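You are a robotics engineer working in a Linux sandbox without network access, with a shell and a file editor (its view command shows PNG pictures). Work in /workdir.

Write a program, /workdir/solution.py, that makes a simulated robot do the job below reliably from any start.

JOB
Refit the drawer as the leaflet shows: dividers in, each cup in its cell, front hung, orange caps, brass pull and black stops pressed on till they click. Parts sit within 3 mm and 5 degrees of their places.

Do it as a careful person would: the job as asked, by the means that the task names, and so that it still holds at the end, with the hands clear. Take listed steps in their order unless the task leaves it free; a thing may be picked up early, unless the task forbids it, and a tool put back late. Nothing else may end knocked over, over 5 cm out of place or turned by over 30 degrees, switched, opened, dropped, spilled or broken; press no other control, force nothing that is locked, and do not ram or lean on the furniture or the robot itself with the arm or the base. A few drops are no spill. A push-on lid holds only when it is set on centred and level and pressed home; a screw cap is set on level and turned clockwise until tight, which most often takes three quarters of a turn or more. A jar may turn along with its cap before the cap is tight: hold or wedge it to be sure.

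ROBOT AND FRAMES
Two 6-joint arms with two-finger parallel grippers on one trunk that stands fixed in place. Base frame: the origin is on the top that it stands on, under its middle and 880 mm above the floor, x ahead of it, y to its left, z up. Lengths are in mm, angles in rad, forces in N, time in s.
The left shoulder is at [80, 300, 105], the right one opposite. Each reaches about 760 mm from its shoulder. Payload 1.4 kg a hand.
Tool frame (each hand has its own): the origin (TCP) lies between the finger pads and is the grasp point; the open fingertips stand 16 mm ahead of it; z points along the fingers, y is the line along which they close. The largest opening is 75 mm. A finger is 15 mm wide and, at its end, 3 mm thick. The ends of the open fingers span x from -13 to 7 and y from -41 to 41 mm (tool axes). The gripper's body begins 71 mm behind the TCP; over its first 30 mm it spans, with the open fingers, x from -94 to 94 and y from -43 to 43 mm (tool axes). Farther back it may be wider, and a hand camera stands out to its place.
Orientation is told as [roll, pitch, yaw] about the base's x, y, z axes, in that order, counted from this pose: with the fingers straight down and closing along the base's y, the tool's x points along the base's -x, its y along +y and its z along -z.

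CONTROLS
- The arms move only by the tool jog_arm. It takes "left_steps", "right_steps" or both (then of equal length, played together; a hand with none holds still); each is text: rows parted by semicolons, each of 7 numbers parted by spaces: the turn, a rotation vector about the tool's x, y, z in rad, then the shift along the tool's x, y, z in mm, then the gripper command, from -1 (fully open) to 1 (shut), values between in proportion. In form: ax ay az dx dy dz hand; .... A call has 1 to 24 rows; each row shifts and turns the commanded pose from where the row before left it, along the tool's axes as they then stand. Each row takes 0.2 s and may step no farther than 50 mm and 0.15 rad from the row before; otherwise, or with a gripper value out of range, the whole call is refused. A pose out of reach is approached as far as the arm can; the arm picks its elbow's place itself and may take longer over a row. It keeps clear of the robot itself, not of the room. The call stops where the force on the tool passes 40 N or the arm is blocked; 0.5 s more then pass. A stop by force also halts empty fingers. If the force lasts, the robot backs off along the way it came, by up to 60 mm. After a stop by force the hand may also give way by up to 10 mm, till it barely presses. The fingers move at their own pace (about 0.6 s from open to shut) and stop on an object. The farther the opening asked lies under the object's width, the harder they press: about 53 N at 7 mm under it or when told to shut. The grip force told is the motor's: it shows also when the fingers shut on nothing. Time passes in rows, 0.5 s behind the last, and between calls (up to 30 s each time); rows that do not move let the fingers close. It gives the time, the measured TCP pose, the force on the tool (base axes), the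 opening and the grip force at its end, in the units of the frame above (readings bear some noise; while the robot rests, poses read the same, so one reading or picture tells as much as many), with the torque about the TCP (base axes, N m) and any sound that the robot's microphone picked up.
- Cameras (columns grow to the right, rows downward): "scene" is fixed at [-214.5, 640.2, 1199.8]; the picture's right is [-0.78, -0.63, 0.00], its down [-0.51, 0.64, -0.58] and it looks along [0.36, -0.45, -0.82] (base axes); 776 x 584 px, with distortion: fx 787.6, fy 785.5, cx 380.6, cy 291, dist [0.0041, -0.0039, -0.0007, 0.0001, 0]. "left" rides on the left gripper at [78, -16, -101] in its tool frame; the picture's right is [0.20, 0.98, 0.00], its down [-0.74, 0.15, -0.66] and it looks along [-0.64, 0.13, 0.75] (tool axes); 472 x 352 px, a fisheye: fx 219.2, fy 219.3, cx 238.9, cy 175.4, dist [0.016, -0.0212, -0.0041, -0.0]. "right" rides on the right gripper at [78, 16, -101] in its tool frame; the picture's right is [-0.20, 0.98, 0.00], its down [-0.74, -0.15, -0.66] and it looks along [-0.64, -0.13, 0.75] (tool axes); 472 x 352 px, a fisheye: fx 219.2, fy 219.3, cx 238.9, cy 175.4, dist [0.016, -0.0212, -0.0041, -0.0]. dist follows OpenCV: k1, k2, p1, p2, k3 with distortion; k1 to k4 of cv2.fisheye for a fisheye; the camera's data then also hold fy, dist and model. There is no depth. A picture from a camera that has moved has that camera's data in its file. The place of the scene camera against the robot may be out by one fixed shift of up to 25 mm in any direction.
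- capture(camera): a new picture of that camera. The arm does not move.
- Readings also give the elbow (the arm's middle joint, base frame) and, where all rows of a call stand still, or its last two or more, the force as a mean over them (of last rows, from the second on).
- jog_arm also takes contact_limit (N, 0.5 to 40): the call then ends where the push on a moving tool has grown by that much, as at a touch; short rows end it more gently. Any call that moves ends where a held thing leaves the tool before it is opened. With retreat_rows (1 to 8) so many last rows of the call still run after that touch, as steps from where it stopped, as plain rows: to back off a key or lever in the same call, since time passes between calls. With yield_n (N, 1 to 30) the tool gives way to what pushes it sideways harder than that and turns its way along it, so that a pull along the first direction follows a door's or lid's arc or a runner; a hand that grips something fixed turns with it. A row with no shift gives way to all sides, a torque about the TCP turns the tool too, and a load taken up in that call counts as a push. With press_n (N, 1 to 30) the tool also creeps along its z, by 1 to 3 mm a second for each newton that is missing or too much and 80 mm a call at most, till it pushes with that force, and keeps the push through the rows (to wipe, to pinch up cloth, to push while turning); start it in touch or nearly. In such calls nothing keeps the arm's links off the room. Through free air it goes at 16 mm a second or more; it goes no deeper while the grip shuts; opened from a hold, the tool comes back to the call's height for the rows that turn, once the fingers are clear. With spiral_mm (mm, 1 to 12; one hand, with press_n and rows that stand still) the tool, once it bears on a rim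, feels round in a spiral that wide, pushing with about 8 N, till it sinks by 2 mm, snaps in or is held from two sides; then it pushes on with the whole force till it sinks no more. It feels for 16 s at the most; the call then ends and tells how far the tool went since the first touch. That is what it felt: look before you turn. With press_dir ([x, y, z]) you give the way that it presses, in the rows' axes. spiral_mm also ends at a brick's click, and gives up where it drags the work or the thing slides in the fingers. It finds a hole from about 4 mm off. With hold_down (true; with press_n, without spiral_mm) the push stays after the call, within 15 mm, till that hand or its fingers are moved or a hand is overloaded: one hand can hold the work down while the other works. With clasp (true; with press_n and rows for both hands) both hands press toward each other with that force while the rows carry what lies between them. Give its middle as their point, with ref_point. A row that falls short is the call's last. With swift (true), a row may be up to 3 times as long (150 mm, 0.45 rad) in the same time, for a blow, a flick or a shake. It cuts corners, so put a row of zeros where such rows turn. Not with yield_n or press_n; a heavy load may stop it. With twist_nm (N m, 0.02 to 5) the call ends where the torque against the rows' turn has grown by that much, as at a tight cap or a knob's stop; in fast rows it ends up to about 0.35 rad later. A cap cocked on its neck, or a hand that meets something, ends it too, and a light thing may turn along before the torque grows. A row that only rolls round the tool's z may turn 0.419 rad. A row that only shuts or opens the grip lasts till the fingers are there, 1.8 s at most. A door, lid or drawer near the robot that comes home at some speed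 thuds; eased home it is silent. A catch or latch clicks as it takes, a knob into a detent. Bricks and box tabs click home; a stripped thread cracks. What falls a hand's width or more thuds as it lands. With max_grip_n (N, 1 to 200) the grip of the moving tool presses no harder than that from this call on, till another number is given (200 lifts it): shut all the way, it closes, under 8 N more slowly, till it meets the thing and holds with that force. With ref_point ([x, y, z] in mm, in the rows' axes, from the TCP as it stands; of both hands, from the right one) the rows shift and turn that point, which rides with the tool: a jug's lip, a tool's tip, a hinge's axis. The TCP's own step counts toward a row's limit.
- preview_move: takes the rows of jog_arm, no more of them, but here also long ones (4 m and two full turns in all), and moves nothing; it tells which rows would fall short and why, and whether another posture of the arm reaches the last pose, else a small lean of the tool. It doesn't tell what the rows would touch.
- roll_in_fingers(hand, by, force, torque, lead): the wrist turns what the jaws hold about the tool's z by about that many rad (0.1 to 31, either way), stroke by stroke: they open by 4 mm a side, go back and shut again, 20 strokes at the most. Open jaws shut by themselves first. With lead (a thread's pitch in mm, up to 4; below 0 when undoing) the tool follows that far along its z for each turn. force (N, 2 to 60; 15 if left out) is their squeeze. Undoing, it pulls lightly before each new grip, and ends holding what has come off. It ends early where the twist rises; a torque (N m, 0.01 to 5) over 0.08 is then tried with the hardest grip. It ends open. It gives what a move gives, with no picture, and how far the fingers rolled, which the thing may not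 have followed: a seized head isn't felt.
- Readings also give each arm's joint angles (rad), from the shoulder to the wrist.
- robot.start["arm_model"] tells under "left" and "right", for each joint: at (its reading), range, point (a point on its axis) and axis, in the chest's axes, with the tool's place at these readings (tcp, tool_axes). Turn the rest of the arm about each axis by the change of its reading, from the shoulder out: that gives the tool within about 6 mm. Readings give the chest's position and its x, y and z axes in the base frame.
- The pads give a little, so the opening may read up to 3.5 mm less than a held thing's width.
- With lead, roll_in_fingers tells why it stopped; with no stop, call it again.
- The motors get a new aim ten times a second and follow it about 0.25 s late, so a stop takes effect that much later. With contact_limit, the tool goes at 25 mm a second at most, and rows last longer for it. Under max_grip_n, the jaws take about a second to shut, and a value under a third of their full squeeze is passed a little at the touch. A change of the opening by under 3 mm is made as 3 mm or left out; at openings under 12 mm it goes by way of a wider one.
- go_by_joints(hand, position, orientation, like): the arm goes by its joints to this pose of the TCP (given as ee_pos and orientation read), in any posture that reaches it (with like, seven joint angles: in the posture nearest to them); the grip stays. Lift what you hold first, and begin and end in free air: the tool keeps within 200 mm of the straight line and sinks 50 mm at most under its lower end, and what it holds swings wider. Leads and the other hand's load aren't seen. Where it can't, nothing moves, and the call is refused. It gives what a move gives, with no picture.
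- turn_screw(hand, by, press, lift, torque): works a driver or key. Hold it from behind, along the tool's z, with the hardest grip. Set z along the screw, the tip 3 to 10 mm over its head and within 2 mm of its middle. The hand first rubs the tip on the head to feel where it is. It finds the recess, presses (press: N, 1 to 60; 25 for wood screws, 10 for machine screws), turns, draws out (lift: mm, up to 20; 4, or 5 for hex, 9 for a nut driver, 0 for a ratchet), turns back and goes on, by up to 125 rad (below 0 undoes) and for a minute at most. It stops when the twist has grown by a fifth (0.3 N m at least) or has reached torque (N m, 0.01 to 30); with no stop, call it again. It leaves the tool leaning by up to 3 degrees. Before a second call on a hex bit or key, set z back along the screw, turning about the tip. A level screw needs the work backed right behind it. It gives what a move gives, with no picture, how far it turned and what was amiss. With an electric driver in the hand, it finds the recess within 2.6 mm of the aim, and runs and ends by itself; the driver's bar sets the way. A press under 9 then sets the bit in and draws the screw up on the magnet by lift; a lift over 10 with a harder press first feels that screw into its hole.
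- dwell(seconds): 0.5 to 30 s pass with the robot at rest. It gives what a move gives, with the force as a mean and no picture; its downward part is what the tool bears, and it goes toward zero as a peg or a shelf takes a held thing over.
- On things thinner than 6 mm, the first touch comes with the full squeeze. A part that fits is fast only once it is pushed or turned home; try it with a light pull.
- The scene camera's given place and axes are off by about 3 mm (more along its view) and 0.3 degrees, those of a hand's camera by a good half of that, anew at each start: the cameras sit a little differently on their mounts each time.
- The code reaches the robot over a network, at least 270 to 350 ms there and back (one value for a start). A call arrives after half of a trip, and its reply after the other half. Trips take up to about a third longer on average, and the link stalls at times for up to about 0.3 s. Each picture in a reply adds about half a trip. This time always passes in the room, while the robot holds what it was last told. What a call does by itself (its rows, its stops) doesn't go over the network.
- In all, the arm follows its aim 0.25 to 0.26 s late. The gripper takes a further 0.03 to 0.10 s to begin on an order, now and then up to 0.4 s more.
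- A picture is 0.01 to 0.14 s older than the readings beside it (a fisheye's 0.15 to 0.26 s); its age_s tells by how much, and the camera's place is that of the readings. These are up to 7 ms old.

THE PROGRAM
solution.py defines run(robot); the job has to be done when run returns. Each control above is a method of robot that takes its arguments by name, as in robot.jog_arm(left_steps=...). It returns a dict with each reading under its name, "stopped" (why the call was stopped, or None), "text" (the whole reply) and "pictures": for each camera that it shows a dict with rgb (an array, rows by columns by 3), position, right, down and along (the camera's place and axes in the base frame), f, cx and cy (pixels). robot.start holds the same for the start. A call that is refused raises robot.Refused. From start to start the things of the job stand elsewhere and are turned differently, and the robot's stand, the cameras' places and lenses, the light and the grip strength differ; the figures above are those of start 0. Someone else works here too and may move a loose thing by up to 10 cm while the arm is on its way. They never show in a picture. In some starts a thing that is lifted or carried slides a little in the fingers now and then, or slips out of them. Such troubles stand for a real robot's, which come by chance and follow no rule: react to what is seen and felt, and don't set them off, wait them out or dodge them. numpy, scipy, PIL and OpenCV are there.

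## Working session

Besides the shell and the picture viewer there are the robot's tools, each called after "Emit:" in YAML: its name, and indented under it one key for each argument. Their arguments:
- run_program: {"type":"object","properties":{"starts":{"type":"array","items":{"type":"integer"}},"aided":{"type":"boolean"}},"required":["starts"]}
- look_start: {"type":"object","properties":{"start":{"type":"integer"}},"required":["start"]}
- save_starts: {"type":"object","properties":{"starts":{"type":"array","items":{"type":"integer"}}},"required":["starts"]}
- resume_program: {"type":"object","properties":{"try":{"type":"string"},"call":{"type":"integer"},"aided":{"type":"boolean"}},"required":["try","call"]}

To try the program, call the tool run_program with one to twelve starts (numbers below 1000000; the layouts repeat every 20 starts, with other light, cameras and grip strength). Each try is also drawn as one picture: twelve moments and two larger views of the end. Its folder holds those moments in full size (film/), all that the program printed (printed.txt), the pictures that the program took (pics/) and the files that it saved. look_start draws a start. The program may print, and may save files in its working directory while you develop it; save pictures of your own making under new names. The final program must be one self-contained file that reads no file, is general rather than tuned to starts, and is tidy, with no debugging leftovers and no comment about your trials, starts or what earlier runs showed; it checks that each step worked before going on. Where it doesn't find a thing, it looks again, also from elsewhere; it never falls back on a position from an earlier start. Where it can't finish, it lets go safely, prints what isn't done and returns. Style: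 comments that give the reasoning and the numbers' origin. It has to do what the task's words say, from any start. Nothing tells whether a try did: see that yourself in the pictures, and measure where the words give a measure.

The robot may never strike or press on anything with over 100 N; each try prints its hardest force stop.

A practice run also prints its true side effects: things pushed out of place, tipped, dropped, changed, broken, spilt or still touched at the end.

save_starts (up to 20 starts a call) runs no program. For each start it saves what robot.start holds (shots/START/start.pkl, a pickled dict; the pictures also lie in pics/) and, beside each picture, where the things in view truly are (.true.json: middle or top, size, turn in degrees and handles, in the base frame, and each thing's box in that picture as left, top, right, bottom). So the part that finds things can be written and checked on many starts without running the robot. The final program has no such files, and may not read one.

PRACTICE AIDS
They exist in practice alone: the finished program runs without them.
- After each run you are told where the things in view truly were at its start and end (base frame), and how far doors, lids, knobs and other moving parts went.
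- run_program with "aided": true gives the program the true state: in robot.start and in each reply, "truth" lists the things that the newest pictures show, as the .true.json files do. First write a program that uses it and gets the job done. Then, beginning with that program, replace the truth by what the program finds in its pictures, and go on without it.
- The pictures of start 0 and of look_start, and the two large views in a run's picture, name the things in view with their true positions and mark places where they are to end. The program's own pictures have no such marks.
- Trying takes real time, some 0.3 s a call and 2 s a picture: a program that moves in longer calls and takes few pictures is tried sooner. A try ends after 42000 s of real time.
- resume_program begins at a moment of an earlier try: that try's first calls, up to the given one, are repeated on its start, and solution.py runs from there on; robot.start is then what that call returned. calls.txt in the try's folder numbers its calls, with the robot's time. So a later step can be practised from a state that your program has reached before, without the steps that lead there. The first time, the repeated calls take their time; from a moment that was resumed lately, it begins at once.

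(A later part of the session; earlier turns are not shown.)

```bash
cd /workdir && cat src/f_skills.py
```

```text
# ---------------------------------------------------------------- handling

TIPS = 16               # mm that the fingertips stand ahead of the tool's origin
HARDEST_PUSH = 36       # N as read; at 40 the robot stops by itself
RELAY_COST = 4          # what a second grip counts, against the strains of a single one


def held_doubt(arm, slide=2.0, turn=0.03):
    """A held part can slide and turn only in the plane of the pads; it turns about their middle."""
    hand, lever = arm.hand.pose, np.eye(6)
    lever[:3, 3:] = np.cross(np.eye(3), arm.load.pose[:3, 3] - carry(hand, np.array([[0, 0, 6.0]]))).T
    return lever @ spread_of((slide, 0.8, slide), (0.008, turn, 0.006), hand[:3, :3]) @ lever.T


def sideways_doubt(arm):
    """One camera cannot tell how far off a small part is, so that stays as it was when taken."""
    ray = unit(arm.load.pose[:3, 3] - arm.camera()[:3, 3])
    spread = spread_of([1.5] * 3, [0.003] * 3)
    spread[:3, :3] -= (1.5 ** 2 - 0.1 ** 2) * np.outer(ray, ray)
    return spread


def offset(part, pose):
    """How far the part's marks are from where pose would put them."""
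    return carry(part.pose, part.marks) - carry(pose, part.marks)


class Fitter(Bench):

    # -- choosing an arm and a grip

    def strains(self, arm, part, hands, low, high, pressing=False):
        """For each pair of poses of a part and each hand on it (pose, opening): a cost of working
        between the two, which grows near a joint's limit and near things, or is endless."""
        poses, openings = (np.array(column) for column in zip(*hands))
        tools = (np.stack([low, high])[:, :, None] @ poses).reshape(2, -1, 4, 4)
        angles, openings = arm.solve(tools), np.tile(openings, len(low))
        margin, other = arm.margin(angles).min(0), self.other(arm)
        solids = self.obstacles(arm, but=[part, part.holders, other.hand, other.forearm])
        costs = np.full(len(openings), np.inf)
        for opening in set(openings):
            usable = np.flatnonzero((openings == opening) & (margin > LIMIT_MARGIN))
            clear = room(carry(tools[0, usable], arm.shape(opening).skin), solids).min(-1)
            tight = np.maximum(10 - arm.elbow_room(angles[:, usable]).min(0), 0)
            # Far out, the arm is soft and its errors grow, and it is too weak to press things home.
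            far = np.maximum(norm(tools[0, usable, :2, 3] - arm.pedestal.pose[:2, 3], axis=1) - 400, 0)
            # Beyond the drawer's other side it is in the other arm's way.
            across = np.maximum(-tools[0, usable, 1, 3] * arm.sign - 130, 0)
            cost = (0.02 / (margin[usable] - 0.05) + tight / 20 + far / (6 if pressing else 120)
                    + across / 10 + 1.5 / np.maximum(clear, 0.3))
            costs[usable] = np.where(clear > 0.3, cost, np.inf)
        return costs.reshape(len(low), -1)

    def snags(self, arm, part, tool):
        """A further cost of taking a part at a tool pose: the camera must see it from there, and
        close to the arm's own base the robot has the last word."""
        eye = (raised(tool, 20) @ arm.seat())[:3, 3]
        if hidden(carry(part.pose, part.patches) - (0, 0, 7), eye, self.obstacles(arm, but=[part])).mean() > 0.5:
            return 10
        if arm.elbow_room(arm.solve(tool)) > 10:
            return 0
        # The commands run ahead of the hand, so the pose should be allowed some mm nearer too.
        inward = unit(arm.pedestal.pose[:3, 3] - tool[:3, 3])
        for spare, cost in ((9, 0), (5, 1), (1, 5)):
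            if arm.can_follow(arm.solve(np.array([raised(tool, 30), frame(spare * inward) @ tool]))):
                return cost
        return np.inf

    def resting_places(self, part, count):
        """Random free poses for a part: on its side of the board, or on the table ahead of the drawer."""
        around = self.fixed + [one for one in self.parts if one.found and not one.placed and one is not part]
        solids, rests = solids_of(around + [self.front] * self.front.placed), []
        foot = np.array([(i, j, 0) for i in SIDES for j in SIDES]) * (6 + part.size / 11) - (0, 0, 1)
        for _ in range(int(part.size.max() / 12)):      # a long part fits in few places
            places = np.vstack([RNG.uniform((-147, 170, BOARD), (200, 430, BOARD), (2000, 3)),
                                RNG.uniform((-230, -120, 0), (-180, 120, 0), (150, 3))])
            places[:, 1] *= np.sign(part.pose[1, 3])
            poses = frame(places, RNG.uniform(-np.pi, np.pi, (len(places), 1)) * (0, 0, 1))
            # It needs ground well round its middle, and 13 mm to everything else.
            poses = poses[room(carry(poses, foot), self.board.solids()).max(1) < 0]
            for points in (part.marks, part.skin[::3]):
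                poses = poses[room(carry(poses, points) + (0, 0, 13), solids).min(1) > 12.9]
            rests += list(poses)
        return RNG.permutation(np.reshape(rests, (-1, 4, 4)))[:count]

    def choose_move(self, part, goal, direct):
        """The arm, grip and pose for a part's next move, and whether that pose is its goal.

        Where no single grip serves, or direct is false, the part is put down to be taken anew.
        """
        goals = goal @ frame(turn=np.outer(part.turns, (0, 0, 1)))

        def taking(arm, poses):
            hands = [(grip.taking, grip.wide) for grip in part.grips]
            costs = self.strains(arm, part, hands, poses, raised(poses, part.lift))
            return costs + [grip.cost for grip in part.grips]

        def fitting(arm, grips):
            hands = [(grip.pose, grip.narrow) for grip in grips]
            return self.strains(arm, part, hands, goals, goals @ part.entry[0], bool(part.pokes))

        def first_allowed(moves, limit):
            for cost, arm, grip, pose, final in sorted(moves, key=lambda move: move[0])[:15]:
                stations = [raised(part.pose, part.lift) @ grip.taking] * (not arm.load)
                stations += [(pose @ part.entry[0] if final else raised(pose, part.lift)) @ grip.pose,
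                             raised(pose, -8) @ grip.pose]
                if cost < limit and arm.can_follow(arm.solve(np.array(stations))):
                    return arm, grip, pose, final

        takes = [(arm, [Grip(inv(arm.in_hand), arm.grip.width)], 0) for arm in self.arms if arm.load is part]
        for arm in self.arms * (not takes):
            costs = taking(arm, part.pose[None])[0]
            costs += [cost < np.inf and self.snags(arm, part, part.pose @ grip.taking)
                      for cost, grip in zip(costs, part.grips)]
            takes.append((arm, part.grips, costs))
        directs = [(cost, arm, grips[grip], goals[turn], True) for arm, grips, take in takes
                   for (turn, grip), cost in np.ndenumerate(take + fitting(arm, grips))]
        move = first_allowed(directs * direct, RELAY_COST)
        if move:
            return move
        rests = self.resting_places(part, 12000 // len(part.grips))
        onward = np.min([(taking(arm, rests) + fitting(arm, part.grips).min(0)).min(1) for arm in self.arms], 0)
        # A long part is hard to swing round.
        onward += RELAY_COST + norm(gap(rests, goal)[:, 3:], axis=1) * part.size.max() / 2000
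        relays = []
        for arm, grips, take in takes:
            hands = [(grip.pose, grip.wide) for grip in grips]
            costs = take + self.strains(arm, part, hands, rests, raised(rests, part.lift)) + onward[:, None]
            relays += [(cost, arm, grips[grip], rests[rest], False) for (rest, grip), cost in np.ndenumerate(costs)]
        for moves in (relays + directs * direct, relays, directs):
            move = first_allowed(moves, np.inf)
            if move:
                return move
        raise Setback("no grip on the %s can be reached" % part.name)

    # -- taking and letting go

    def pick(self, arm, part, grip):
        """Grip the part and lift it clear of its neighbours."""
        grip.cost += 1      # should this fail, another grip gets its turn
        above = part.size[2] - grip.pose[2, 3] + TIPS + 6   # from here the tips clear its top by 6 mm
        arm.set_opening(grip.wide, max_grip_n=200)
        self.go(arm, arm.solve(raised(part.pose @ grip.taking, above + 14)))
        part.known = False
        for _ in range(3):
            expected = part.pose
            arm.approach([raised(expected @ grip.taking, above)])
            part.found = self.search(part, [self.look(arm)], resting_doubt(part, 4)) > PART_SEEN
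            if not part.found:
                raise Setback("the %s is not where it was" % part.name)
            if np.abs(offset(part, expected)).max() < 6:
                break
        tool, arm.grip, arm.work = part.pose @ grip.taking, grip, part
        arm.approach([raised(tool, above), tool], speed=24)
        arm.relax()
        arm.set_opening(0, max_grip_n=part.squeeze)
        if not arm.holds(part):
            part.found = False
            raise Setback("the fingers missed the %s" % part.name)
        # The pads have centred and squared it; only an offset in their plane is left.
        away = gap(np.eye(4), inv(tool) @ arm.tool()) * (1, 0, 1, 0, 1, 0)
        arm.load, arm.in_hand = part, inv(grip.pose @ frame(away[:3], away[3:]))
        grip.cost -= 1
        arm.lift(part.lift)

    def release(self, arm):
        """Let go without pressing, and lift the fingertips clear of the part."""
        part, arm.load = arm.load, None
        arm.relax()
        arm.set_opening(arm.grip.narrow, max_grip_n=200)
        arm.lift(part.lift)

    def set_down(self, arm, pose):
        """Stand the held part on a free place."""
        part = arm.load
        self.go(arm, arm.solve(raised(pose, part.lift) @ inv(arm.in_hand)))
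        arm.slide(raised(pose, 20) @ inv(arm.in_hand), 60)
        self.track(arm, [self.look(arm)])
        arm.approach([raised(pose, h) @ inv(arm.in_hand) for h in (8, -5)], free=False)
        self.release(arm)
        part.pose = upright(*part.pose[:2, 3], pose[2, 3], np.arctan2(part.pose[1, 0], part.pose[0, 0]))
        part.found = self.search(part, [self.look(arm)], resting_doubt(part, 4), 8) > PART_SEEN

    def put_away(self, arm):
        """Get rid of the held part: on a free place if one can be reached, else on what is below."""
        part, hand = arm.load, [(inv(arm.in_hand), arm.grip.narrow)]
        rests = self.resting_places(part, 500)
        costs = self.strains(arm, part, hand, rests, raised(rests, part.lift))[:, 0]
        if np.isfinite(costs).any():
            return self.set_down(arm, rests[costs.argmin()])
        under = self.obstacles(arm, but=[part])
        drop = next(h for h in range(0, 500, 2) if room(carry(raised(part.pose, -h), part.skin), under).min() < 1)
        arm.slide(raised(arm.tool(), -drop - 2), SLOW, free=False)
        self.release(arm)
        part.found = False

    # -- fitting

    def track(self, arm, views):
        """Measure how the held part lies in the hand; search farther if it may have slid."""
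        part = arm.load
        if not arm.holds(part):
            raise Setback("the %s has left the fingers" % part.name)
        if part.small:
            # Its few edges would fit in many places, so it is not searched for, and it is
            # kept in the pads' middle.
            self.measure(part, views, sideways_doubt(arm))
            arm.learn_seat()
            middle = frame((0, -(arm.in_hand @ arm.grip.pose)[1, 3], 0))
            return self.put(part, arm.hand.pose @ middle @ arm.in_hand)
        fit = self.measure(part, views, held_doubt(arm))
        for slide, turn, tries in ((4, 0.06, 8), (8, 0.25, 30)):
            before = part.pose
            if fit < PART_SURE:
                better = self.search(part, views, held_doubt(arm, slide, turn), tries)
                if better > fit + 0.03:
                    fit = better
                else:
                    self.put(part, before)
        if fit > PART_SURE and len(views) > 1:
            arm.learn_seat()

    def watch(self, arm):
        self.track(arm, [self.look(one) for one in ([arm] if arm.load.small else self.arms)])

    def align(self, arm, pose):
        """Hold the part at pose, and learn from there how it lies in the hand."""
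        for _ in range(4):
            arm.approach([pose @ inv(arm.in_hand)])
            self.watch(arm)
            if np.abs(offset(arm.load, pose) * (1, 1, 0.5)).max() < 1.6:
                return

    def stir(self, arm, pose):
        """Press lightly and move the held part round pose, first toward its lower side.

        Its friction keeps it some 4 mm behind the command.
        """
        part = arm.load
        shares = np.linspace(0, 1, 25)
        turns = np.arctan2(-part.pose[2, 1], -part.pose[2, 0]) + np.r_[0, shares * 4 * np.pi, 0]
        spiral = np.r_[0.8, 0.5 + shares / 2, 0] * [np.cos(turns), np.sin(turns), 0 * turns]
        poses = pose @ frame(spiral.T * (*part.sway, 0))
        arm.follow(arm.reach(poses @ inv(arm.in_hand)), SLOW, push=2.0, free=False)

    def lower(self, arm, goal):
        """Take the held part in along its entry and on down. Gives False where it is held up."""
        part, entered = arm.load, goal @ arm.load.entry[-1]

        def height():
            return offset(part, goal)[:, 2].max()

        arm.approach(goal @ part.entry[1:] @ inv(arm.in_hand), free=False)
        if height() > part.gate - 4:
            arm.slide(entered @ inv(arm.in_hand), SLOW, push=3.0, free=False)
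        # A part that catches at one end turns in the fingers, which only a picture tells.
        self.watch(arm)
        if part.pokes:
            # A push fit is not stirred, for its stud would lever it round in the fingers.
            if height() < part.gate - 2.5:
                arm.slide(goal @ inv(arm.in_hand), SLOW, push=8.0, free=False)
            return height() < 4 or part.snapped
        if height() > part.gate - 3:
            self.stir(arm, entered)
            self.watch(arm)
            if height() > part.gate - 3:
                return False
        while height() > 2.5:
            before = height()
            arm.slide(raised(goal, max(before - 14, 0)) @ inv(arm.in_hand), SLOW, push=1.5, free=False)
            if height() > max(before - 3, 6):
                self.stir(arm, raised(goal, height() - 3))
            if height() > before - 3:
                break
        return height() < 6     # nothing is left to catch on so low

    def press(self, part):
        """Push a part that sits on its stud home with the shut fingertips, harder until it snaps.

        In the grip it would slide from about 23 N on.
        """
        hands, pose = [(poke.pose, 0) for poke in part.pokes], part.pose
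        pokes = [(cost + poke.cost, arm, poke) for arm in self.arms for poke, cost
                 in zip(part.pokes, self.strains(arm, part, hands, pose[None], raised(pose, 30)[None], True)[0])]
        _, arm, poke = min(pokes, key=lambda one: one[0])
        poke.cost += 0.5        # should this fail, another gets its turn
        tool, arm.work = pose @ poke.pose, part
        arm.set_opening(0)
        self.go(arm, arm.solve(raised(tool, 30)))
        for _ in range(2):
            arm.approach([raised(tool, 10)])
            self.look(arm)
        arm.approach([raised(tool, 10), tool], free=False)
        angles = arm.reach([tool])
        for force in range(6, 62, 4):
            # The links bend by about 1 mm for each 4 N; deeper than that, the tips have slid off.
            slid = arm.tool()[2, 3] < tool[2, 3] - 7 - force / 4
            if part.snapped or slid or arm.force[2] > HARDEST_PUSH:
                break
            arm.follow(angles, 5, push=force, free=False)
        arm.relax()
        arm.lift(30)

    def insert(self, arm, goal):
        """Bring the held part to its goal, while the other hand's camera watches."""
        part, helper = arm.load, self.other(arm)
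        self.go(arm, arm.solve(goal @ part.entry[0] @ inv(arm.in_hand)))
        view = self.look(arm)
        self.track(arm, [view])
        if not part.small:
            helper.set_opening(0)
            works = np.array([goal @ part.entry[1], goal, raised(goal, part.lift)]) @ inv(arm.in_hand)
            self.view_of(helper, part, held_doubt(arm), [view], works)
        # Where the middle fails, four points round it are tried, farther out at each go.
        angles = RNG.uniform(0, np.pi) + np.array([0, 0.5, 1, 1.5]) * np.pi
        ring = np.stack([np.cos(angles), np.sin(angles), 0 * angles], 1) * (1.3 + 0.7 * part.goes)
        for aim in [goal, goal, *frame(ring) @ goal]:
            self.align(arm, aim @ part.entry[1])
            if self.lower(arm, aim):
                return self.release(arm)
            arm.relax()
            arm.lift(max(part.entry[1, 2, 3] - offset(part, goal)[:, 2].mean(), 0) + 3)
        raise Setback("the %s does not go in" % part.name)

    def seated(self, part, goal):
        """Tell by the cameras whether a part that was let go sits in its place."""
        goals = goal @ frame(turn=np.outer(part.turns, (0, 0, 1)))
        goal, doubt = goals[norm(gap(goals, part.pose)[:, 3:], axis=1).argmin()], spread_of([2] * 3, [0.02] * 3)
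        arms = sorted(self.arms, key=lambda arm: arm.work is not part)
        views = [self.look(arm) for arm in arms[:2 - part.small]]
        for arm in (None, *arms):
            if arm:
                views.append(self.view_of(arm, part, doubt, views))
            part.found = self.search(part, views, doubt, 4) > PART_SEEN
            errors = np.abs(offset(part, goal)).max(0)
            # Grooves, cells and studs let it come down so far only in its place.
            if part.snapped or (part.found and errors[2] < 2.5 + 2 * bool(part.pokes) and errors.max() < 4.5):
                part.pose, part.found = goal, True
                return True
        return False

    def recover(self):
        """After a setback: tell what the hands still hold, and bring them up into free air."""
        for arm in self.arms:
            if arm.load and arm.load.snapped:
                self.release(arm)
            if arm.load and not arm.holds(arm.load):
                arm.load.found, arm.load = False, None
            if not arm.load and arm.asked_opening == 0 and arm.opening > 1:
                arm.set_opening(min(arm.opening + 9, 75), max_grip_n=200)
            if arm.hand.pose[2, 3] < 130:
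                arm.lift(135 - arm.hand.pose[2, 3])

    def advance(self, part, goal):
        """Bring a part one station nearer to its goal."""
        held = any(arm.load for arm in self.arms)
        if not held and part.found and norm(part.pose[:3, 3] - goal[:3, 3]) < 10:
            if self.seated(part, goal):
                if part.pokes and not part.snapped:
                    self.make_way()
                    self.press(part)
                part.known = part.placed = part.snapped or not part.pokes
                return
        self.make_way()
        if not part.found:
            self.find(part)
        # A grip that has failed twice is given up.
        part.goes = part.goes + 1 if held else 0
        if part.goes > 2:
            return self.put_away(self.left if self.left.load else self.right)
        arm, grip, pose, final = self.choose_move(part, goal, part.goes < 2)
        if not held:
            self.pick(arm, part, grip)
        (self.insert if final else self.set_down)(arm, pose)

    def install(self, kind, goal):
        part = max((part for part in self.parts if part.name == kind and not part.placed),
                   key=lambda part: part.found)
        upset = False
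        for _ in range(14):
            try:
                if upset:
                    upset = False
                    self.recover()
                self.advance(part, goal)
            except Setback as setback:
                self.note(setback)
                upset = True
            if part.placed:
                return
        raise Setback("the %s is not in its place" % kind)

    def note(self, setback):
        print("Trying again, since %s." % setback)
```

```bash
cd /workdir && cat src/g_job.py; cat mk.py; cat dev/wrap.py; ls dev; cat dev/ed.py
```

```text
# ---------------------------------------------------------------- the job

CUP_COLOURS = ("red", "blue", "yellow", "white")
FRONT_PLACE = upright(-121, 0, RIM - BRACKET_UNDERSIDE)
CAP_SEAT = FRONT_PLACE[2, 3] + BRACKET_TOP


class Job(Fitter):

    def __init__(self, robot):
        self.front = make_front()
        parts = [self.front]
        parts += [make_divider("long divider", 306, SHORT_GROOVES, 36) for _ in LONG_GROOVES]
        parts += [make_divider("short divider", 206, LONG_GROOVES, 0) for _ in SHORT_GROOVES]
        parts += [make_cup(colour) for colour in CUP_COLOURS] + [make_pull()]
        parts += [make_plug("orange cap", "orange", 16, 16, FRONT_STUD_TOP - CAP_SEAT) for _ in FRONT_STUDS]
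        parts += [make_plug("black stop", "black", 18, 14, BACK_STUD_TOP - RIM) for _ in BACK_STUDS]
        super().__init__(robot, parts)
        self.plan = {}

    def survey(self):
        views = []
        for arm in self.arms:
            arm.sync()
            arm.set_opening(0)
            arm.slide(raised(arm.tool(), 20), 60)
            arm.follow([arm.solve(hand_pose((0, 190 * arm.sign, 165), -1.4 * arm.sign, 0.1))], FAST)
            views.append(self.look(arm))
            self.go(arm, arm.solve(hand_pose((-20, 70 * arm.sign, 150), -0.3 * arm.sign, 0.15)))
            views.append(self.look(arm))
            arm.home = arm.solve(hand_pose((0, 300 * arm.sign, 160), 0, 0.1))
            spots = np.mgrid[-140:210:25, 190:441:25, 50:51].reshape(3, -1).T * (1., arm.sign, 1)
            for _ in range(5):
                views.append(self.scout(arm, spots, views))
            self.go(arm, arm.home)
        for kind in dict.fromkeys(part.name for part in self.parts):
            twins = [part for part in self.parts if part.name == kind]
            self.detect(twins, views, BOARD + np.array(twins[0].stands))
        for part in self.parts:
            if part.found:
                part.holders.pose = part.pose
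                self.fixed.append(part.holders)

        self.read_plan(views)

    def read_plan(self, views):
        """Tell from the leaflet's plan which cell each cup belongs in."""
        patch = np.array(list(itertools.product((-10, 0, 10), repeat=2)))
        on_sheet = PLAN_MIDDLE + PLAN_SCALE * (CELLS[:, None] + patch)[..., ::-1]
        points = carry(self.leaflet.pose, np.insert(on_sheet, 0, -0.5, axis=2))
        for _ in range(4):
            hues = np.array([colour_at(cell, views, solids_of(self.fixed))[:2] for cell in points])
            hues -= np.median(hues, 0)      # most cells show the bare wood, in the same light
            for colour in CUP_COLOURS:
                printed = 0.55 * np.subtract(COLOURS[colour], COLOURS["birch"])[:2]     # print is paler
                misses = norm(hues - printed, axis=1)
                if misses.min() < norm(printed) / 2:
                    self.plan[colour] = CELLS[misses.argmin()]
            if len({tuple(cell) for cell in self.plan.values()}) == len(CUP_COLOURS):
                return
            self.plan, views = {}, [self.scout(self.right, points[:, 4], views) for _ in range(2)]
        raise Setback("the leaflet's plan cannot be read")

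    def find(self, part):
        """Look for a part round where it last was, then over the whole board and the table before it."""
        spots, views = np.mgrid[-240:210:25, -437:440:25, 50:51].reshape(3, -1).T * 1.0, []
        distances = norm(spots[:, :2] - part.pose[:2, 3], axis=1)
        near = spots[distances < distances.min() + 130]
        for spots, arms in ((near, [self.left if near[:, 1].mean() > 0 else self.right]), (spots, self.arms)):
            for arm in arms:
                views += [self.scout(arm, spots, views) for _ in range(3 + len(arms) // 2)]
                self.make_way()
            self.detect([part], views, [*BOARD + np.array(part.stands), 0, FLOOR])
            if part.found:
                return
        raise Setback("the %s cannot be found" % part.name)

    def steps(self):
        yield self.survey
        for x in LONG_GROOVES:
            yield lambda: self.install("long divider", upright(x, 0, FLOOR, np.pi / 2))
        for y in SHORT_GROOVES:
            yield lambda: self.install("short divider", upright(0, y, FLOOR))
        # From the back, so that the hands reach over no cup.
        for colour, (x, y) in sorted(self.plan.items(), key=lambda entry: -entry[1][0]):
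            yield lambda: self.install(colour + " cup", upright(x, y, FLOOR))
        yield lambda: self.install("front", FRONT_PLACE)
        for x, y in FRONT_STUDS:
            yield lambda: self.install("orange cap", upright(x, y, CAP_SEAT))
        yield lambda: self.install("brass pull", self.front.pose @ frame((-PULL_HOLES, 0, 85 - PULL_SEAT)))
        for x, y in BACK_STUDS:
            yield lambda: self.install("black stop", upright(x, y, RIM))

    def finish(self):
        """Put down what a hand still holds, bring the hands clear and tell what is left to do."""
        for _ in range(3):
            try:
                self.recover()
                for arm in self.arms:
                    if arm.load:
                        self.put_away(arm)
                self.make_way()
                break
            except Setback as setback:
                self.note(setback)
        left = [part.name for part in self.parts if not part.placed]
        print("Not fitted: %s." % ", ".join(left) if left else "The drawer is refitted.")


def run(robot):
    job = Job(robot)
    try:
        for step in job.steps():
            step()
    except Setback as setback:
        print("Giving up, since %s." % setback)
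    job.finish()
# mk.py final | mk.py dev STEPS [resume_run step] [-v] [-xFILE]
import sys,glob,pickle,zlib,base64
a=[x for x in sys.argv[1:] if not x.startswith('-')]
src=''.join(open(f).read() for f in sorted(glob.glob('src/*.py')))
if a[0]=='dev':
    res=''
    if len(a)>2:
        st=pickle.load(open(glob.glob('runs/%s*/log.pkl'%a[2])[0],'rb'))['states'][int(a[3])]; print('resume at call',pickle.loads(st)['n']); res=base64.b64encode(zlib.compress(st)).decode()
    src+=open('dev/wrap.py').read()+'\nSTEPS=%s\nVERBOSE=%s\nRESUME=%r\n'%(a[1],'-v' in sys.argv,res)
    for x in sys.argv:
        if x.startswith('-x'): src+=open(x[2:]).read()
compile(src,'s','exec'); open('solution.py','w').write(src)


# ======================================================== development only
import pickle, time, traceback, functools, base64, zlib
np.set_printoptions(precision=2, suppress=True, linewidth=200)
LOG = []; DEV = dict(n=0, clock=0.0, job=None, depth=0)
OUT = open('out.txt', 'w')
def say(*a): print('[%d %.0fs]' % (DEV['n'], DEV['clock']) + ' ' * DEV['depth'], *a, file=OUT, flush=True)
class Spy:
    def __init__(s, robot): s.r = robot; s.start = robot.start; s.Refused = robot.Refused
    def __getattr__(s, name):
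        f = getattr(s.r, name)
        def g(**kw):
            DEV['n'] += 1
            try: r = f(**kw)
            except s.r.Refused as e: say('REFUSED', name, e); raise
            DEV['clock'] = r.get('clock', DEV['clock'])
            extra = [l for l in r['text'].split('\n') if not l.startswith(('clock', 'left_', 'right_', 'chest', 'left joints', 'right joints', 'truth', 'every row', 'stops so far'))]
            if name != 'capture' and (extra or r.get('stopped')): say('  <%s>' % name, r.get('stopped'), ' | '.join(extra)[:400])
            if name == 'capture':
                DEV['pic'] = r['pictures'][kw['camera']]; DEV['truth'] = r.get('truth')
            LOG.append(dict(k=name, n=DEV['n'], kw={k: v for k, v in kw.items() if 'steps' not in k}, side=[k for k in kw if 'steps' in k], r={k: v for k, v in r.items() if k not in ('pictures', 'text')}))
            return r
        return g
def snapshot(job):
    return dict(parts=[(p.pose.copy(), p.known, p.found, p.placed) for p in job.parts], hands=[(a.hand.pose.copy(), a.hand_opening) for a in (job.left, job.right)], nfixed=len(job.fixed))
def hook(cls, name, after=None, before=None):
    if not hasattr(cls, name): return
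    f = getattr(cls, name)
    @functools.wraps(f)
    def g(self, *a, **k):
        pre = before(self, *a, **k) if before else None
        DEV['depth'] += 1
        try: out = f(self, *a, **k)
        finally: DEV['depth'] -= 1
        if after: after(self, out, pre, *a, **k)
        return out
    setattr(cls, name, g)
MM = np.array([1, 1, 1, 1e3, 1e3, 1e3])
def showp(T): return '%s %s' % (np.round(T[:3, 3] + (297, 0, 0), 1), np.round(np.degrees(Rotation.from_matrix(T[:3, :3]).as_euler('xyz')), 1))
def a_locate(s, out, pre, *a): DEV.setdefault('fits', []).append(round(float(out[0]), 2)); DEV['info'] = out[2]
def a_look(s, view, pre, arm):
    say('look', arm.side[0], DEV['fits'][:3], len(DEV['fits']), 'innov', gap(pre, view.pose) * MM); DEV['fits'] = []
    view.n = DEV['n']
    LOG.append(dict(k='look', n=DEV['n'], side=arm.side, pose=view.pose.copy(), info=DEV['info'], located=view.located, angles=arm.angles, motors=arm.motors, command=arm.command, state=arm.state.copy(), load=arm.load and arm.load.name, world=snapshot(s),
                    pic={k: v for k, v in DEV['pic'].items() if k != 'rgb'}, png=cv2.imencode('.jpg', DEV['pic']['rgb'], [1, 97, cv2.IMWRITE_JPEG_SAMPLING_FACTOR, cv2.IMWRITE_JPEG_SAMPLING_FACTOR_444])[1]))
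def a_measure(s, fit, pre, part, views, spread, word='measure'):
    if DEV.get('quiet'): return
    say(word, part.name, len(views), 'fit %.2f' % fit, 'moved', gap(pre, part.pose) * MM, 'at', showp(part.pose))
    LOG.append(dict(k='measure', n=DEV['n'], part=s.parts.index(part), before=pre, after=part.pose.copy(), spread=spread, views=[v.n for v in views], fit=fit, world=snapshot(s)))
def a_follow(s, out, pre, path, speed, settle=3, push=0, free=True):
    LOG.append(dict(k='follow', n=DEV['n'], side=s.side, q0=pre[0], c0=pre[1], aim=np.array(path[-1]), q1=s.angles, m1=s.motors, c1=s.command, speed=speed, settle=settle, free=free, load=s.load and s.load.name))
    if VERBOSE or not free: say('follow', s.side[0], 'push %g' % np.max(push), 'err', np.round((s.angles - path[-1]) * 1e3).astype(int), 'xyz', np.round(gap(s.tool(path[-1]), s.tool()) * MM, 1), 'z %.1f' % (s.load or s.hand).pose[2, 3], 'Fz %.0f' % s.force[2])
hook(Bench, 'locate', a_locate); hook(Bench, 'look', a_look, lambda s, arm: arm.camera())
hook(Bench, 'measure', a_measure, lambda s, part, *a: part.pose.copy())
hook(Arm, 'follow', a_follow, lambda s, *a, **k: (s.angles, s.command))
hook(Arm, 'set_opening', lambda s, o, p, w, **k: say('opening', s.side[0], w, '->', s.opening))
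hook(Bench, 'route', lambda s, o, p, arm, goal: say('route', arm.side[0], 'to', showp(arm.tool(goal) @ DOWN), 'ok' if o is not None else 'NONE'))
hook(Fitter, 'choose_move', lambda s, o, p, part, *a: say('grip', o[0].side, part.name, 'pick', showp(part.pose @ o[1].taking @ DOWN), 'w', o[1].width, 'place', showp(o[2] @ o[1].pose @ DOWN), 'final' if o[3] else 'RELAY'))
hook(Bench, 'detect', lambda s, o, p, tw, *v: say('DETECT', tw[0].name, *[showp(t.pose) if t.found else None for t in tw]), lambda s, *a: DEV.update(quiet=True))
hook(Bench, 'detect', lambda *a: DEV.update(quiet=False))
def b_search(s, part, *a, **k): q = DEV.get('quiet'); DEV['quiet'] = True; return q, part.pose.copy()
def a_search(s, fit, pre, part, views, spread, *a):
    DEV['quiet'] = pre[0]; a_measure(s, fit, pre[1], part, views, spread, 'search')
hook(Bench, 'search', a_search, b_search)
hook(Job, 'read_plan', lambda s, *a: say('PLAN', {k: tuple(v.tolist()) for k, v in s.plan.items()}))
hook(Job, 'find', None, lambda s, p: say('FIND', p.name))
hook(Fitter, 'note', None, lambda s, e: say('SETBACK', e))
hook(Fitter, 'lower', lambda s, o, p, arm, goal, *a, **k: say('SINK', o, 'offset', offset(arm.load, goal).mean(0), offset(arm.load, goal)[:, 2]))
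hook(Fitter, 'seated', lambda s, o, p, part, goal: say('CHECK', 'yes' if o else 'NOT'))
for _n in ('insert', 'pick', 'align', 'release', 'stir', 'press', 'find', 'set_down'): hook(Fitter, _n, None, (lambda n: lambda s, *a, **k: say(n.upper(), *[x.name for x in a if isinstance(x, Part)]))(_n))
ARM_KEYS = ('state', 'spread', 'motors', 'play', 'leads', 'lead_spread', 'tie', 'ties', 'command', 'synced', 'asked_opening', 'seen_at', 'home', 'mount', 'rest', 'points', 'axes', 'screws', 'rest_tool', 'limits')
def save_state(job): return dict(arms=[{k: getattr(a, k) for k in ARM_KEYS} for a in (job.left, job.right)], parts=[(p.pose, p.known, p.found, p.placed, p.holders.pose if p.holders in job.fixed else None) for p in job.parts], plan=getattr(job, 'plan', None), n=DEV['n'])
def load_state(job, st):
    for a, d in zip((job.left, job.right), st['arms']):
        a.__dict__.update(d); a.hand_opening = None; a.read(job.left.robot.start)
    for p, d in zip(job.parts, st['parts']):
        p.pose, p.known, p.found, p.placed, h = d
        if h is not None: p.holders.pose = h; job.fixed.append(p.holders)
    job.plan = st['plan']
    DEV['n'] = st['n']
def run(robot):
    t0 = time.time(); states = {}
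    try:
        job = DEV['job'] = Job(Spy(robot)); LOG.append(dict(k='start', n=0, r=robot.start))
        if RESUME: load_state(job, pickle.loads(zlib.decompress(base64.b64decode(RESUME))))
        for i, step in enumerate(job.steps()):
            if i not in STEPS: continue
            states[i] = pickle.dumps(save_state(job)); say('=== STEP', i, 'real %.0f' % (time.time() - t0)); step()
            states[i + 1] = pickle.dumps(save_state(job))
        if i in STEPS: job.finish()
    except Exception:
        say(traceback.format_exc()); print('step', i, traceback.format_exc().strip().split('\n')[-1][:200])
    say('END real %.0f' % (time.time() - t0))
    pickle.dump(dict(log=LOG, states=states), open('log.pkl', 'wb'))
V.pkl
base.py
brief.py
cam.py
det.py
dry.py
ed.py
exp1.py
exp2.py
exp3.py
exp4.py
exp5.py
exp6.py
exp7.py
exp8.py
exp9.py
feat.py
fl.py
fl2.py
forces.py
harness.py
inhand.py
kinfit.py
ld.py
leaf.py
lg.sh
lowers.py
mdl.py
mont.py
offl.py
pfit.py
poses15.pkl
push.py
pv.py
reloc.py
replay.py
rv_016.pkl
show.py
step.sh
t.py
t1.py
t2.py
t3.py
t4.py
t5.py
t6.py
t7.py
trk.py
tv_016.pkl
tv_017.pkl
wrap.py
def sub(p,old,new,n=1):
    s=open(p).read(); assert s.count(old)>=1,(p,old); open(p,'w').write(s.replace(old,new) if n==0 else s.replace(old,new,n))
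def between(p,a,b,new):
    s=open(p).read(); i=s.index(a); j=s.index(b,i) if b else len(s); open(p,'w').write(s[:i]+new+s[j:])
A,B,C,D,E_,F,G,W='src/a_geometry.py','src/b_kit.py','src/c_vision.py','src/d_arm.py','src/e_bench.py','src/f_skills.py','src/g_job.py','dev/wrap.py'
```

```bash
cd /workdir && sed -n 55,100p src/d_arm.py; cat dev/step.sh dev/t4.py dev/ld.py dev/push.py dev/show.py; ls runs | tail -20
```

```text
        x, y, _ = -self.points[0]           # the robot's mast, between the two pedestals
        self.pedestal.block((x - 60, x + 50), (y - 50, y + 50), (0, 600), spacing=60)
        self.read(start)
        self.command, self.synced, self.asked_opening = self.motors, False, self.opening
        self.seen_at = self.home = self.angles

    # -- kinematics

    def chain(self, angles):
        """The model's tool pose and Jacobian in the robot's frame, and the joints' places."""
        change = (angles - self.rest)[..., None, None]
        steps = (np.eye(4) + np.sin(change) * self.screws
                 + (1 - np.cos(change)) * (self.screws @ self.screws))
        links = [steps[..., 0, :, :]]
        for joint in range(1, 6):
            links.append(links[-1] @ steps[..., joint, :, :])
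        tool, links = links[-1] @ self.rest_tool, np.stack(links, -3)
        axes = (links[..., :3, :3] @ self.axes[..., None])[..., 0]
        places = carry(links, self.points[:, None])[..., 0, :]
        slopes = np.concatenate([np.cross(axes, tool[..., None, :3, 3] - places), axes], -1)
        return tool, np.swapaxes(slopes, -1, -2), places

    def model(self, angles):
        return self.chain(angles)[0]

    def tool(self, angles=None, state=None):
        """Where the tool truly is, in the kit's frame, by what the pictures have taught."""
        angles = self.angles if angles is None else angles
        state = self.state if state is None else state
        levers = (self.chain(angles)[1][..., 2, :] - self.chain(self.rest)[1][2]) / 100
        true = angles + state[..., ZERO] + state[..., SAG] * levers + state[..., NEAR]
        return self.base(state) @ self.model(true)

    @staticmethod
    def base(state):
        return frame(turn=state[..., 3:6]) @ frame(state[..., :3])

    def seat(self, state=None):
        seat = (self.state if state is None else state)[..., SEAT]
        return self.mount @ frame(seat[..., :3], seat[..., 3:])

    def camera(self, state=None):
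        return self.tool(state=state) @ self.seat(state)

    def slopes(self, angles):
        """The Jacobian in the kit's axes."""
#!/bin/bash
# step.sh RUN STEP [grep -v]
awk -v s=$2 '/=== STEP/{f=($5==s)} f' runs/$1*/out.txt | grep -v " look \|ALIGN\|RELEASE\|PICK\|INSERT\|preview_move\| route \| opening${3:+\\|$3}" | sed -E 's/^\[([0-9]+) [0-9]+s\] +/\1 /; s/ +/ /g; s/\[ /[/g; s/ \]/]/g; s/(\.[0-9])[0-9]([] ])/\1\2/g; s/(orange cap|black stop|brass pull|long divider|short divider) //; s/err \[[^]]*\] //; s/(moved \[[^ ]+ [^ ]+ [^ ]+) [^]]*\]/\1]/; s/(xyz \[[^ ]+ [^ ]+ [^ ]+) [^]]*\]/\1]/; s/follow //; s/measure/m/' | cut -c1-${W:-150}
exec(open('/workdir/dev/ld.py').read())
r=Run(sys.argv[1]); a,b=int(sys.argv[2]),int(sys.argv[3])
for e in r.log:
    if a<=e['n']<=b:
        if e['k']=='follow':
            r.at(e['n']); arm=getattr(r.job,e['side'])
            print(e['n'],'follow',e['side'][0],'aim',showp(arm.tool(e['aim'])@DOWN),'err',gap(arm.tool(e['aim']),arm.tool(e['q1']))*MM,'dq',np.round((e['q1']-e['aim'])*1e3).astype(int),'lead',np.round((e['c1']-e['aim'])*1e3).astype(int),'q',e['aim'],'er %.0f'%arm.elbow_room(e['aim']))
        elif e['k']=='jog_arm':
            s=e['side'][0].split('_')[0]; print(e['n'],'   F',e['r'][s+'_contact_force'],e['r'][s+'_ee_pos'],e['r'][s+'_opening'])
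# load sources + a run's log for offline work
import sys,pickle,time,glob
exec(''.join(open(f).read() for f in sorted(glob.glob('/workdir/src/*.py'))))
np.set_printoptions(precision=2,suppress=True,linewidth=190)
class Fake:
    class Refused(Exception): pass
    def preview_move(s,**k): return dict(text='')
def showp(T): return '%s %s' % (np.round(T[:3, 3] + (297, 0, 0), 1), np.round(np.degrees(Rotation.from_matrix(T[:3, :3]).as_euler('xyz')), 1))
MM=np.array([1,1,1,1e3,1e3,1e3])
class Run:
    def __init__(s,name):
        s.dir=glob.glob('/workdir/runs/%s*'%name)[0]; d=pickle.load(open(s.dir+'/log.pkl','rb')); s.log=d['log']; s.states=d['states']
        s.robot=Fake(); s.robot.start=s.log[0]['r']; s.job=Job(s.robot); s.looks={e['n']:e for e in s.log if e['k']=='look'}
        if s.states:
            for a,d in zip((s.job.left,s.job.right),pickle.loads(s.states[min(s.states)])['arms']): a.__dict__.update(d)
    def world(s,w):
        for p,d in zip(s.job.parts,w['parts']):
            if len(d)==4: p.pose,p.known,p.found,p.placed=d[0].copy(),*d[1:]
        for a,(pose,o) in zip((s.job.left,s.job.right),w['hands']):
            a.opening=o; a.load=None; a.update_bodies(); a.hand.pose=pose.copy()
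    def at(s,n):
        for e in s.looks.values():
            if e['n']<=n:
                a=getattr(s.job,e['side']); a.state=e['state']; a.angles=e['angles']; a.motors=e['motors']; a.command=e['command']; last=e
        s.world(last['world'])
    def view(s,n):
        e=s.looks[n]; a=getattr(s.job,e['side']); rgb=cv2.imdecode(e['png'],1)
        o=e['world']['hands'][e['side']=='right'][1]
        v=View(a.lens,e['pose'].copy(),a.lens.mask(make_hand(o),a.mount),rgb); v.arm=a; v.rgb=rgb; v.n=n; v.located=e['located']; return v
    def overlay(s,view,things,sc=2,dots=True,label=''):
        im=cv2.resize(view.rgb,None,fx=sc,fy=sc,interpolation=cv2.INTER_CUBIC)
        if dots:
          for th in things:
            for e in view.visible_edges([th],s.job.obstacles(view.arm)):
              for t in (.25,.75):
                u=(view.pixels(e[0]*t+e[1]*(1-t))+.5)*sc-.5; cv2.circle(im,tuple(np.round(u*16).astype(int)),10,(0,255,0) if isinstance(th,Part) else (0,255,255),-1,cv2.LINE_AA,4)
        im=np.ascontiguousarray(im[::-1,::-1]); return im
def sheet(ims,cols,f='v/a.png',labels=None):
    ims=[np.ascontiguousarray(i) for i in ims]
    for i,l in zip(ims,labels or []): cv2.putText(i,str(l),(4,14),0,.5,(255,255,0),1)
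    while len(ims)%cols: ims.append(ims[0]*0)
    cv2.imwrite('/workdir/'+f,np.vstack([np.hstack(ims[i:i+cols]) for i in range(0,len(ims),cols)])[...,::-1])
def crop(r,n,P,half=45,size=400,things=(),gain=1.3):
    """virtual pinhole view toward P (base frame), up = z"""
    v=r.view(n); P=np.array(P,float)-(297,0,0); eye=v.pose[:3,3]; w=(P-eye)/norm(P-eye); up=np.array([0,0,1.]) if abs(w[2])<.95 else np.array([1.,0,0])
    rt=np.cross(w,up); rt/=norm(rt); dn=np.cross(w,rt); g=(np.arange(size)-size/2+.5)/size*2*half
    pts=P+g[None,:,None]*rt+g[:,None,None]*dn; px=v.pixels(pts).astype(np.float32)
    im=cv2.remap(v.rgb,px,None,cv2.INTER_CUBIC); im=(255*np.clip(im/255.*gain,0,1)**.8).astype(np.uint8)
    def to(Q):
        d=Q-eye; d=d/(d@w)[...,None]*norm(P-eye); return (np.stack([d@rt,d@dn],-1)/half/2*size+size/2-.5)
    for th in things:
        for e in v.visible_edges([th],th.solids()):
            for t in (.15,.5,.85): cv2.circle(im,tuple(np.round(to(e[0]*t+e[1]*(1-t))*16).astype(int)),12,(0,255,255),-1,cv2.LINE_AA,4)
    return im
def view_list(r):
    import re
    return [(int(m[1]),np.array(m[2].split(),float)+(0 if 1 else 0),m[3]) for m in re.finditer(r'\[(\d+) \d+s\] VIEW \[(.*?)\] (.*)',open(r.dir+'/printed.txt').read())]
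def truth(dirname, which='start'):
    import json,re
    n=int(dirname.split('start')[-1])%20; out={}
    for f in glob.glob('/workdir/shots/%d/pics/*scene.true.json'%n):
        d=json.load(open(f))
        for t in (d if isinstance(d,list) else d.get('things',d)): out[t['name'],tuple(t['centre'])]=t
    T=[]
    for (name,c),t in out.items():
        nm={'sage drawer front panel':'front','brass edge pull':'brass pull','locking cap':'orange cap','rubber stop':'black stop'}.get(name,name.replace(' insert',''))
        if not any(w in nm for w in ('front','pull','cap','stop','divider',' cup')): continue
        yaw=np.radians(t['yaw']+(0 if 'divider' in nm else 90)); c=np.array(c)
        if nm=='front': c=c+(0,-17.5,0)
        T.append((nm,upright(c[0]-297,c[1],t['foot_top_z'][0],yaw)))
    return T
import sys,re,glob
for d in sorted(glob.glob('runs/%s*'%sys.argv[1])):
    step=0; out={}
    for l in open(d+'/out.txt'):
        m=re.search(r'=== STEP (\d+)',l)
        if m: step=int(m[1]); continue
        if step<12: continue
        o=out.setdefault(step,[])
        if 'SINK' in l: m=re.search(r'SINK (\w+) offset \[(.*?)\]',l); o.append(m[1][0]+'('+','.join('%.1f'%float(v) for v in m[2].split())+')')
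        elif 'PRESS' in l: press=True; last=None
        elif 'snap' in l and 'heard' in l: o.append('SNAP'); o.append(None)
        elif 'follow' in l and ' push ' in l:
            m=re.search(r'push (\S+).* z (\S+) Fz (\S+)',l)
            if o and o[-1] is None: o[-1]='%s/%s after %s'%(m[1],m[3],last)
            last='%s/%s'%(m[1],m[3])
        elif 'SETBACK' in l: o.append('S!')
        elif 'opening' in l and ' 0 -> ' in l and float(l.split()[-1])>5: o.append('w'+l.split()[-1])
    print(d[-2:])
    for k,v in out.items(): print('   ',k,' '.join(map(str,v))[:170])
# python3 dev/show.py RUN n1 n2 ... : the looks with the model after the measure that used them
exec(open('/workdir/dev/ld.py').read())
r=Run(sys.argv[1]); ims=[]; ns=[int(a) for a in sys.argv[2:] if a[0]!='-']
for n in ns:
    ms=[e for e in r.log if e['k']=='measure' and n in e['views']]
    r.world((ms[-1] if ms else r.looks[n])['world']); v=r.view(n)
    if '-c' in sys.argv:
        p=r.job.parts[ms[-1]['part']]; P=carry(p.pose,p.size[None]*(0,0,.5))[0]+(297,0,0); h=max(22,min(p.size.max()*.85,120))
        ims+=[crop(r,n,P,h,300),crop(r,n,P,h,300,[p])]
    else: ims.append(r.overlay(v,([r.job.parts[ms[-1]['part']]] if ms else [])+(r.job.fixed[:1] if '-d' in sys.argv else []),sc=1.35))
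sheet(ims,4 if '-c' in sys.argv else 2,labels=np.repeat(ns,2) if '-c' in sys.argv else ns) if False else sheet(ims,4 if '-c' in sys.argv else 2,labels=list(np.repeat(ns,2)) if '-c' in sys.argv else ns)
023_start59
023_start60
023_start61
024_start54
024_start55
024_start56
024_start58
024_start59
025_start62
025_start63
025_start64
025_start65
025_start66
025_start67
025_start68
025_start69
025_start70
025_start71
025_start72
025_start73
```

```bash
cd /workdir && ls runs/025* | head -40; for d in runs/025*; do echo $d; grep -c . $d/out.txt; done
```

```text
runs/025_start62:
calls.txt
film
film.png
log.pkl
out.txt
pics
printed.txt
solution.py

runs/025_start63:
calls.txt
film
film.png
log.pkl
out.txt
pics
printed.txt
solution.py

runs/025_start64:
calls.txt
film
film.png
log.pkl
out.txt
pics
printed.txt
solution.py

runs/025_start65:
calls.txt
film
film.png
log.pkl
out.txt
pics
printed.txt
solution.py

runs/025_start62
889
runs/025_start63
871
runs/025_start64
533
runs/025_start65
911
runs/025_start66
844
runs/025_start67
959
runs/025_start68
1079
runs/025_start69
588
runs/025_start70
650
runs/025_start71
909
runs/025_start72
943
runs/025_start73
924
```

```bash
cd /workdir && W=170 bash dev/step.sh 025_start67 15 | head -70; W=170 bash dev/step.sh 025_start67 16 | head -40
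```

```text
743 === STEP 15 real 3025
746 grip right pick [197.9 -199.9 36.5] [0. 0. -60.] w 18 place [292.6 -315.6 36.5] [0. -0. -59.7] RELAY
751 search 1 fit 0.3 moved [0.3 0.7 0.3] at [198.2 -199.1 16.4] [-0. -0.3 -0.]
754 SETBACK the fingers missed the black stop
758 FIND black stop
769 DETECT [198.4 -200. 16.] [0. -0. -0.]
770 grip right pick [198.4 -200. 36.5] [0. 0. -60.] w 18 place [349.9 -218.9 36.5] [0. -0. -61.4] RELAY
775 search 1 fit 0.1 moved [3.7 -2.5 0.1] at [202.2 -202.6 16.1] [0.1 0.2 0.]
775 SETBACK the is not where it was
778 FIND black stop
790 DETECT [197.5 -199.7 16.] [0. 0. 0.]
791 grip right pick [197.5 -199.7 36.5] [-0. 0. -60.] w 18 place [292.8 -378.4 36.5] [-0. -0. -70.7] RELAY
796 search 1 fit 0.0 moved [0. 0. 0.] at [197.5 -199.7 16.] [0. 0. 0.]
796 SETBACK the is not where it was
799 FIND black stop
810 DETECT [198.3 -199.9 16.] [0. -0. -0.]
811 grip right pick [198.3 -199.9 36.5] [0. 0. -30.] w 18 place [314.6 -224.6 36.5] [-0. -0. -30.6] RELAY
816 search 1 fit 0.5 moved [-0.3 -2.2 0.4] at [198. -202.1 16.5] [0.3 0.2 0.]
819 SETBACK the fingers missed the black stop
823 FIND black stop
834 DETECT [197.3 -201.4 16.] [0. -0. -0.]
835 grip right pick [197.3 -201.4 36.5] [0. -0. -30.] w 18 place [331.5 -311.8 36.5] [-0. -0. -30.4] RELAY
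840 search 1 fit 0.5 moved [1.1 1.5 -0.] at [198.5 -199.8 16.] [0. -0. -0.]
843 SETBACK the fingers missed the black stop
847 FIND black stop
858 DETECT [198.2 -200.6 16.] [-0. -0. -0.]
859 grip right pick [198.2 -200.6 36.5] [0. -0. -30.] w 18 place [292.4 -234. 36.5] [-0. 0. -23.6] RELAY
864 search 1 fit 0.5 moved [-1.7 0.4 -0.2] at [196.5 -200.2 15.7] [0. -0. 0.]
867 SETBACK the fingers missed the black stop
871 FIND black stop
883 DETECT [196.2 -202.2 16.] [0. 0. 0.]
884 grip right pick [196.2 -202.2 36.5] [-0. 0. -60.] w 18 place [322. -231.2 36.5] [0. -0. -48.8] RELAY
889 search 1 fit 0.0 moved [0. 0. 0.] at [196.2 -202.2 16.] [0. 0. 0.]
889 SETBACK the is not where it was
892 FIND black stop
904 DETECT [196.5 -202.3 16.1] [0. 0. 0.]
905 grip right pick [196.5 -202.3 36.6] [0. 0. 0.] w 18 place [297.3 -381.5 36.5] [-0. -0. -1.] RELAY
910 search 1 fit 0.6 moved [0.1 -0.0 -0.0] at [196.7 -202.4 16.1] [0. 0. 0.]
913 SETBACK the fingers missed the black stop
917 FIND black stop
930 DETECT [195.9 -204.9 15.9] [-0.1 0.1 -0.]
931 grip right pick [196. -204.9 36.4] [-0.1 0.1 -30.] w 18 place [298.2 -310. 36.5] [0. -0. -31.6] RELAY
936 search 1 fit 0.5 moved [1.1 -1.1 0.0] at [197.1 -206. 15.9] [-0.1 0.1 -0.]
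939 SETBACK the fingers missed the black stop
943 FIND black stop
954 DETECT [195.3 -206.3 16.] [0. 0. 0.]
955 grip right pick [195.3 -206.3 36.5] [0. 0. -30.] w 18 place [313.8 -270. 36.5] [-0. 0. -24.] RELAY
960 search 1 fit 0.6 moved [0.8 -0.6 0.] at [196.1 -206.9 16.] [0. 0. 0.]
963 SETBACK the fingers missed the black stop
967 FIND black stop
978 DETECT [195.5 -208.2 16.] [-0. -0. 0.]
979 grip right pick [195.4 -208.2 36.5] [0. -0. -30.] w 18 place [310.7 -372.7 36.5] [-0. 0. -29.5] RELAY
984 search 1 fit 0.6 moved [-0.1 -0.3 -0.] at [195.3 -208.6 16.] [-0. -0. 0.]
987 SETBACK the fingers missed the black stop
991 FIND black stop
1002 DETECT [194.8 -208.4 16.6] [-0.1 -0.1 0.]
1003 grip right pick [194.8 -208.3 37.1] [-0. -0.1 -30.] w 18 place [317.8 -351.6 36.5] [-0. -0. -36.8] RELAY
1008 search 1 fit 0.6 moved [-0.2 -0.1 -0.3] at [194.6 -208.5 16.3] [-0.1 -0.1 0.]
1011 SETBACK the fingers missed the black stop
1015 FIND black stop
1027 DETECT [194.3 -208.5 16.1] [0. 0. -0.]
1028 grip right pick [192.9 -207.7 36.4] [-0. -8.6 -30.] w 18 place [404.2 -121.4 106.2] [0. -8.6 60.] final
1033 search 1 fit 0.6 moved [0.7 -0.8 0.] at [195. -209.3 16.1] [0. 0. -0.]
1036 SETBACK the fingers missed the black stop
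1040 FIND black stop
1052 DETECT [195. -208.4 16.6] [0.1 0.2 0.]
1053 grip right pick [193.7 -207.6 37.] [-0. -8.4 -30.] w 18 place [404.2 -121.4 106.2] [0. -8.6 60.] final
1058 search 1 fit 0.6 moved [0.0 -0.0 -0.1] at [195.1 -208.5 16.5] [0. 0.3 0.1]
1061 SETBACK the fingers missed the black stop
1061 Traceback (most recent call last):
```

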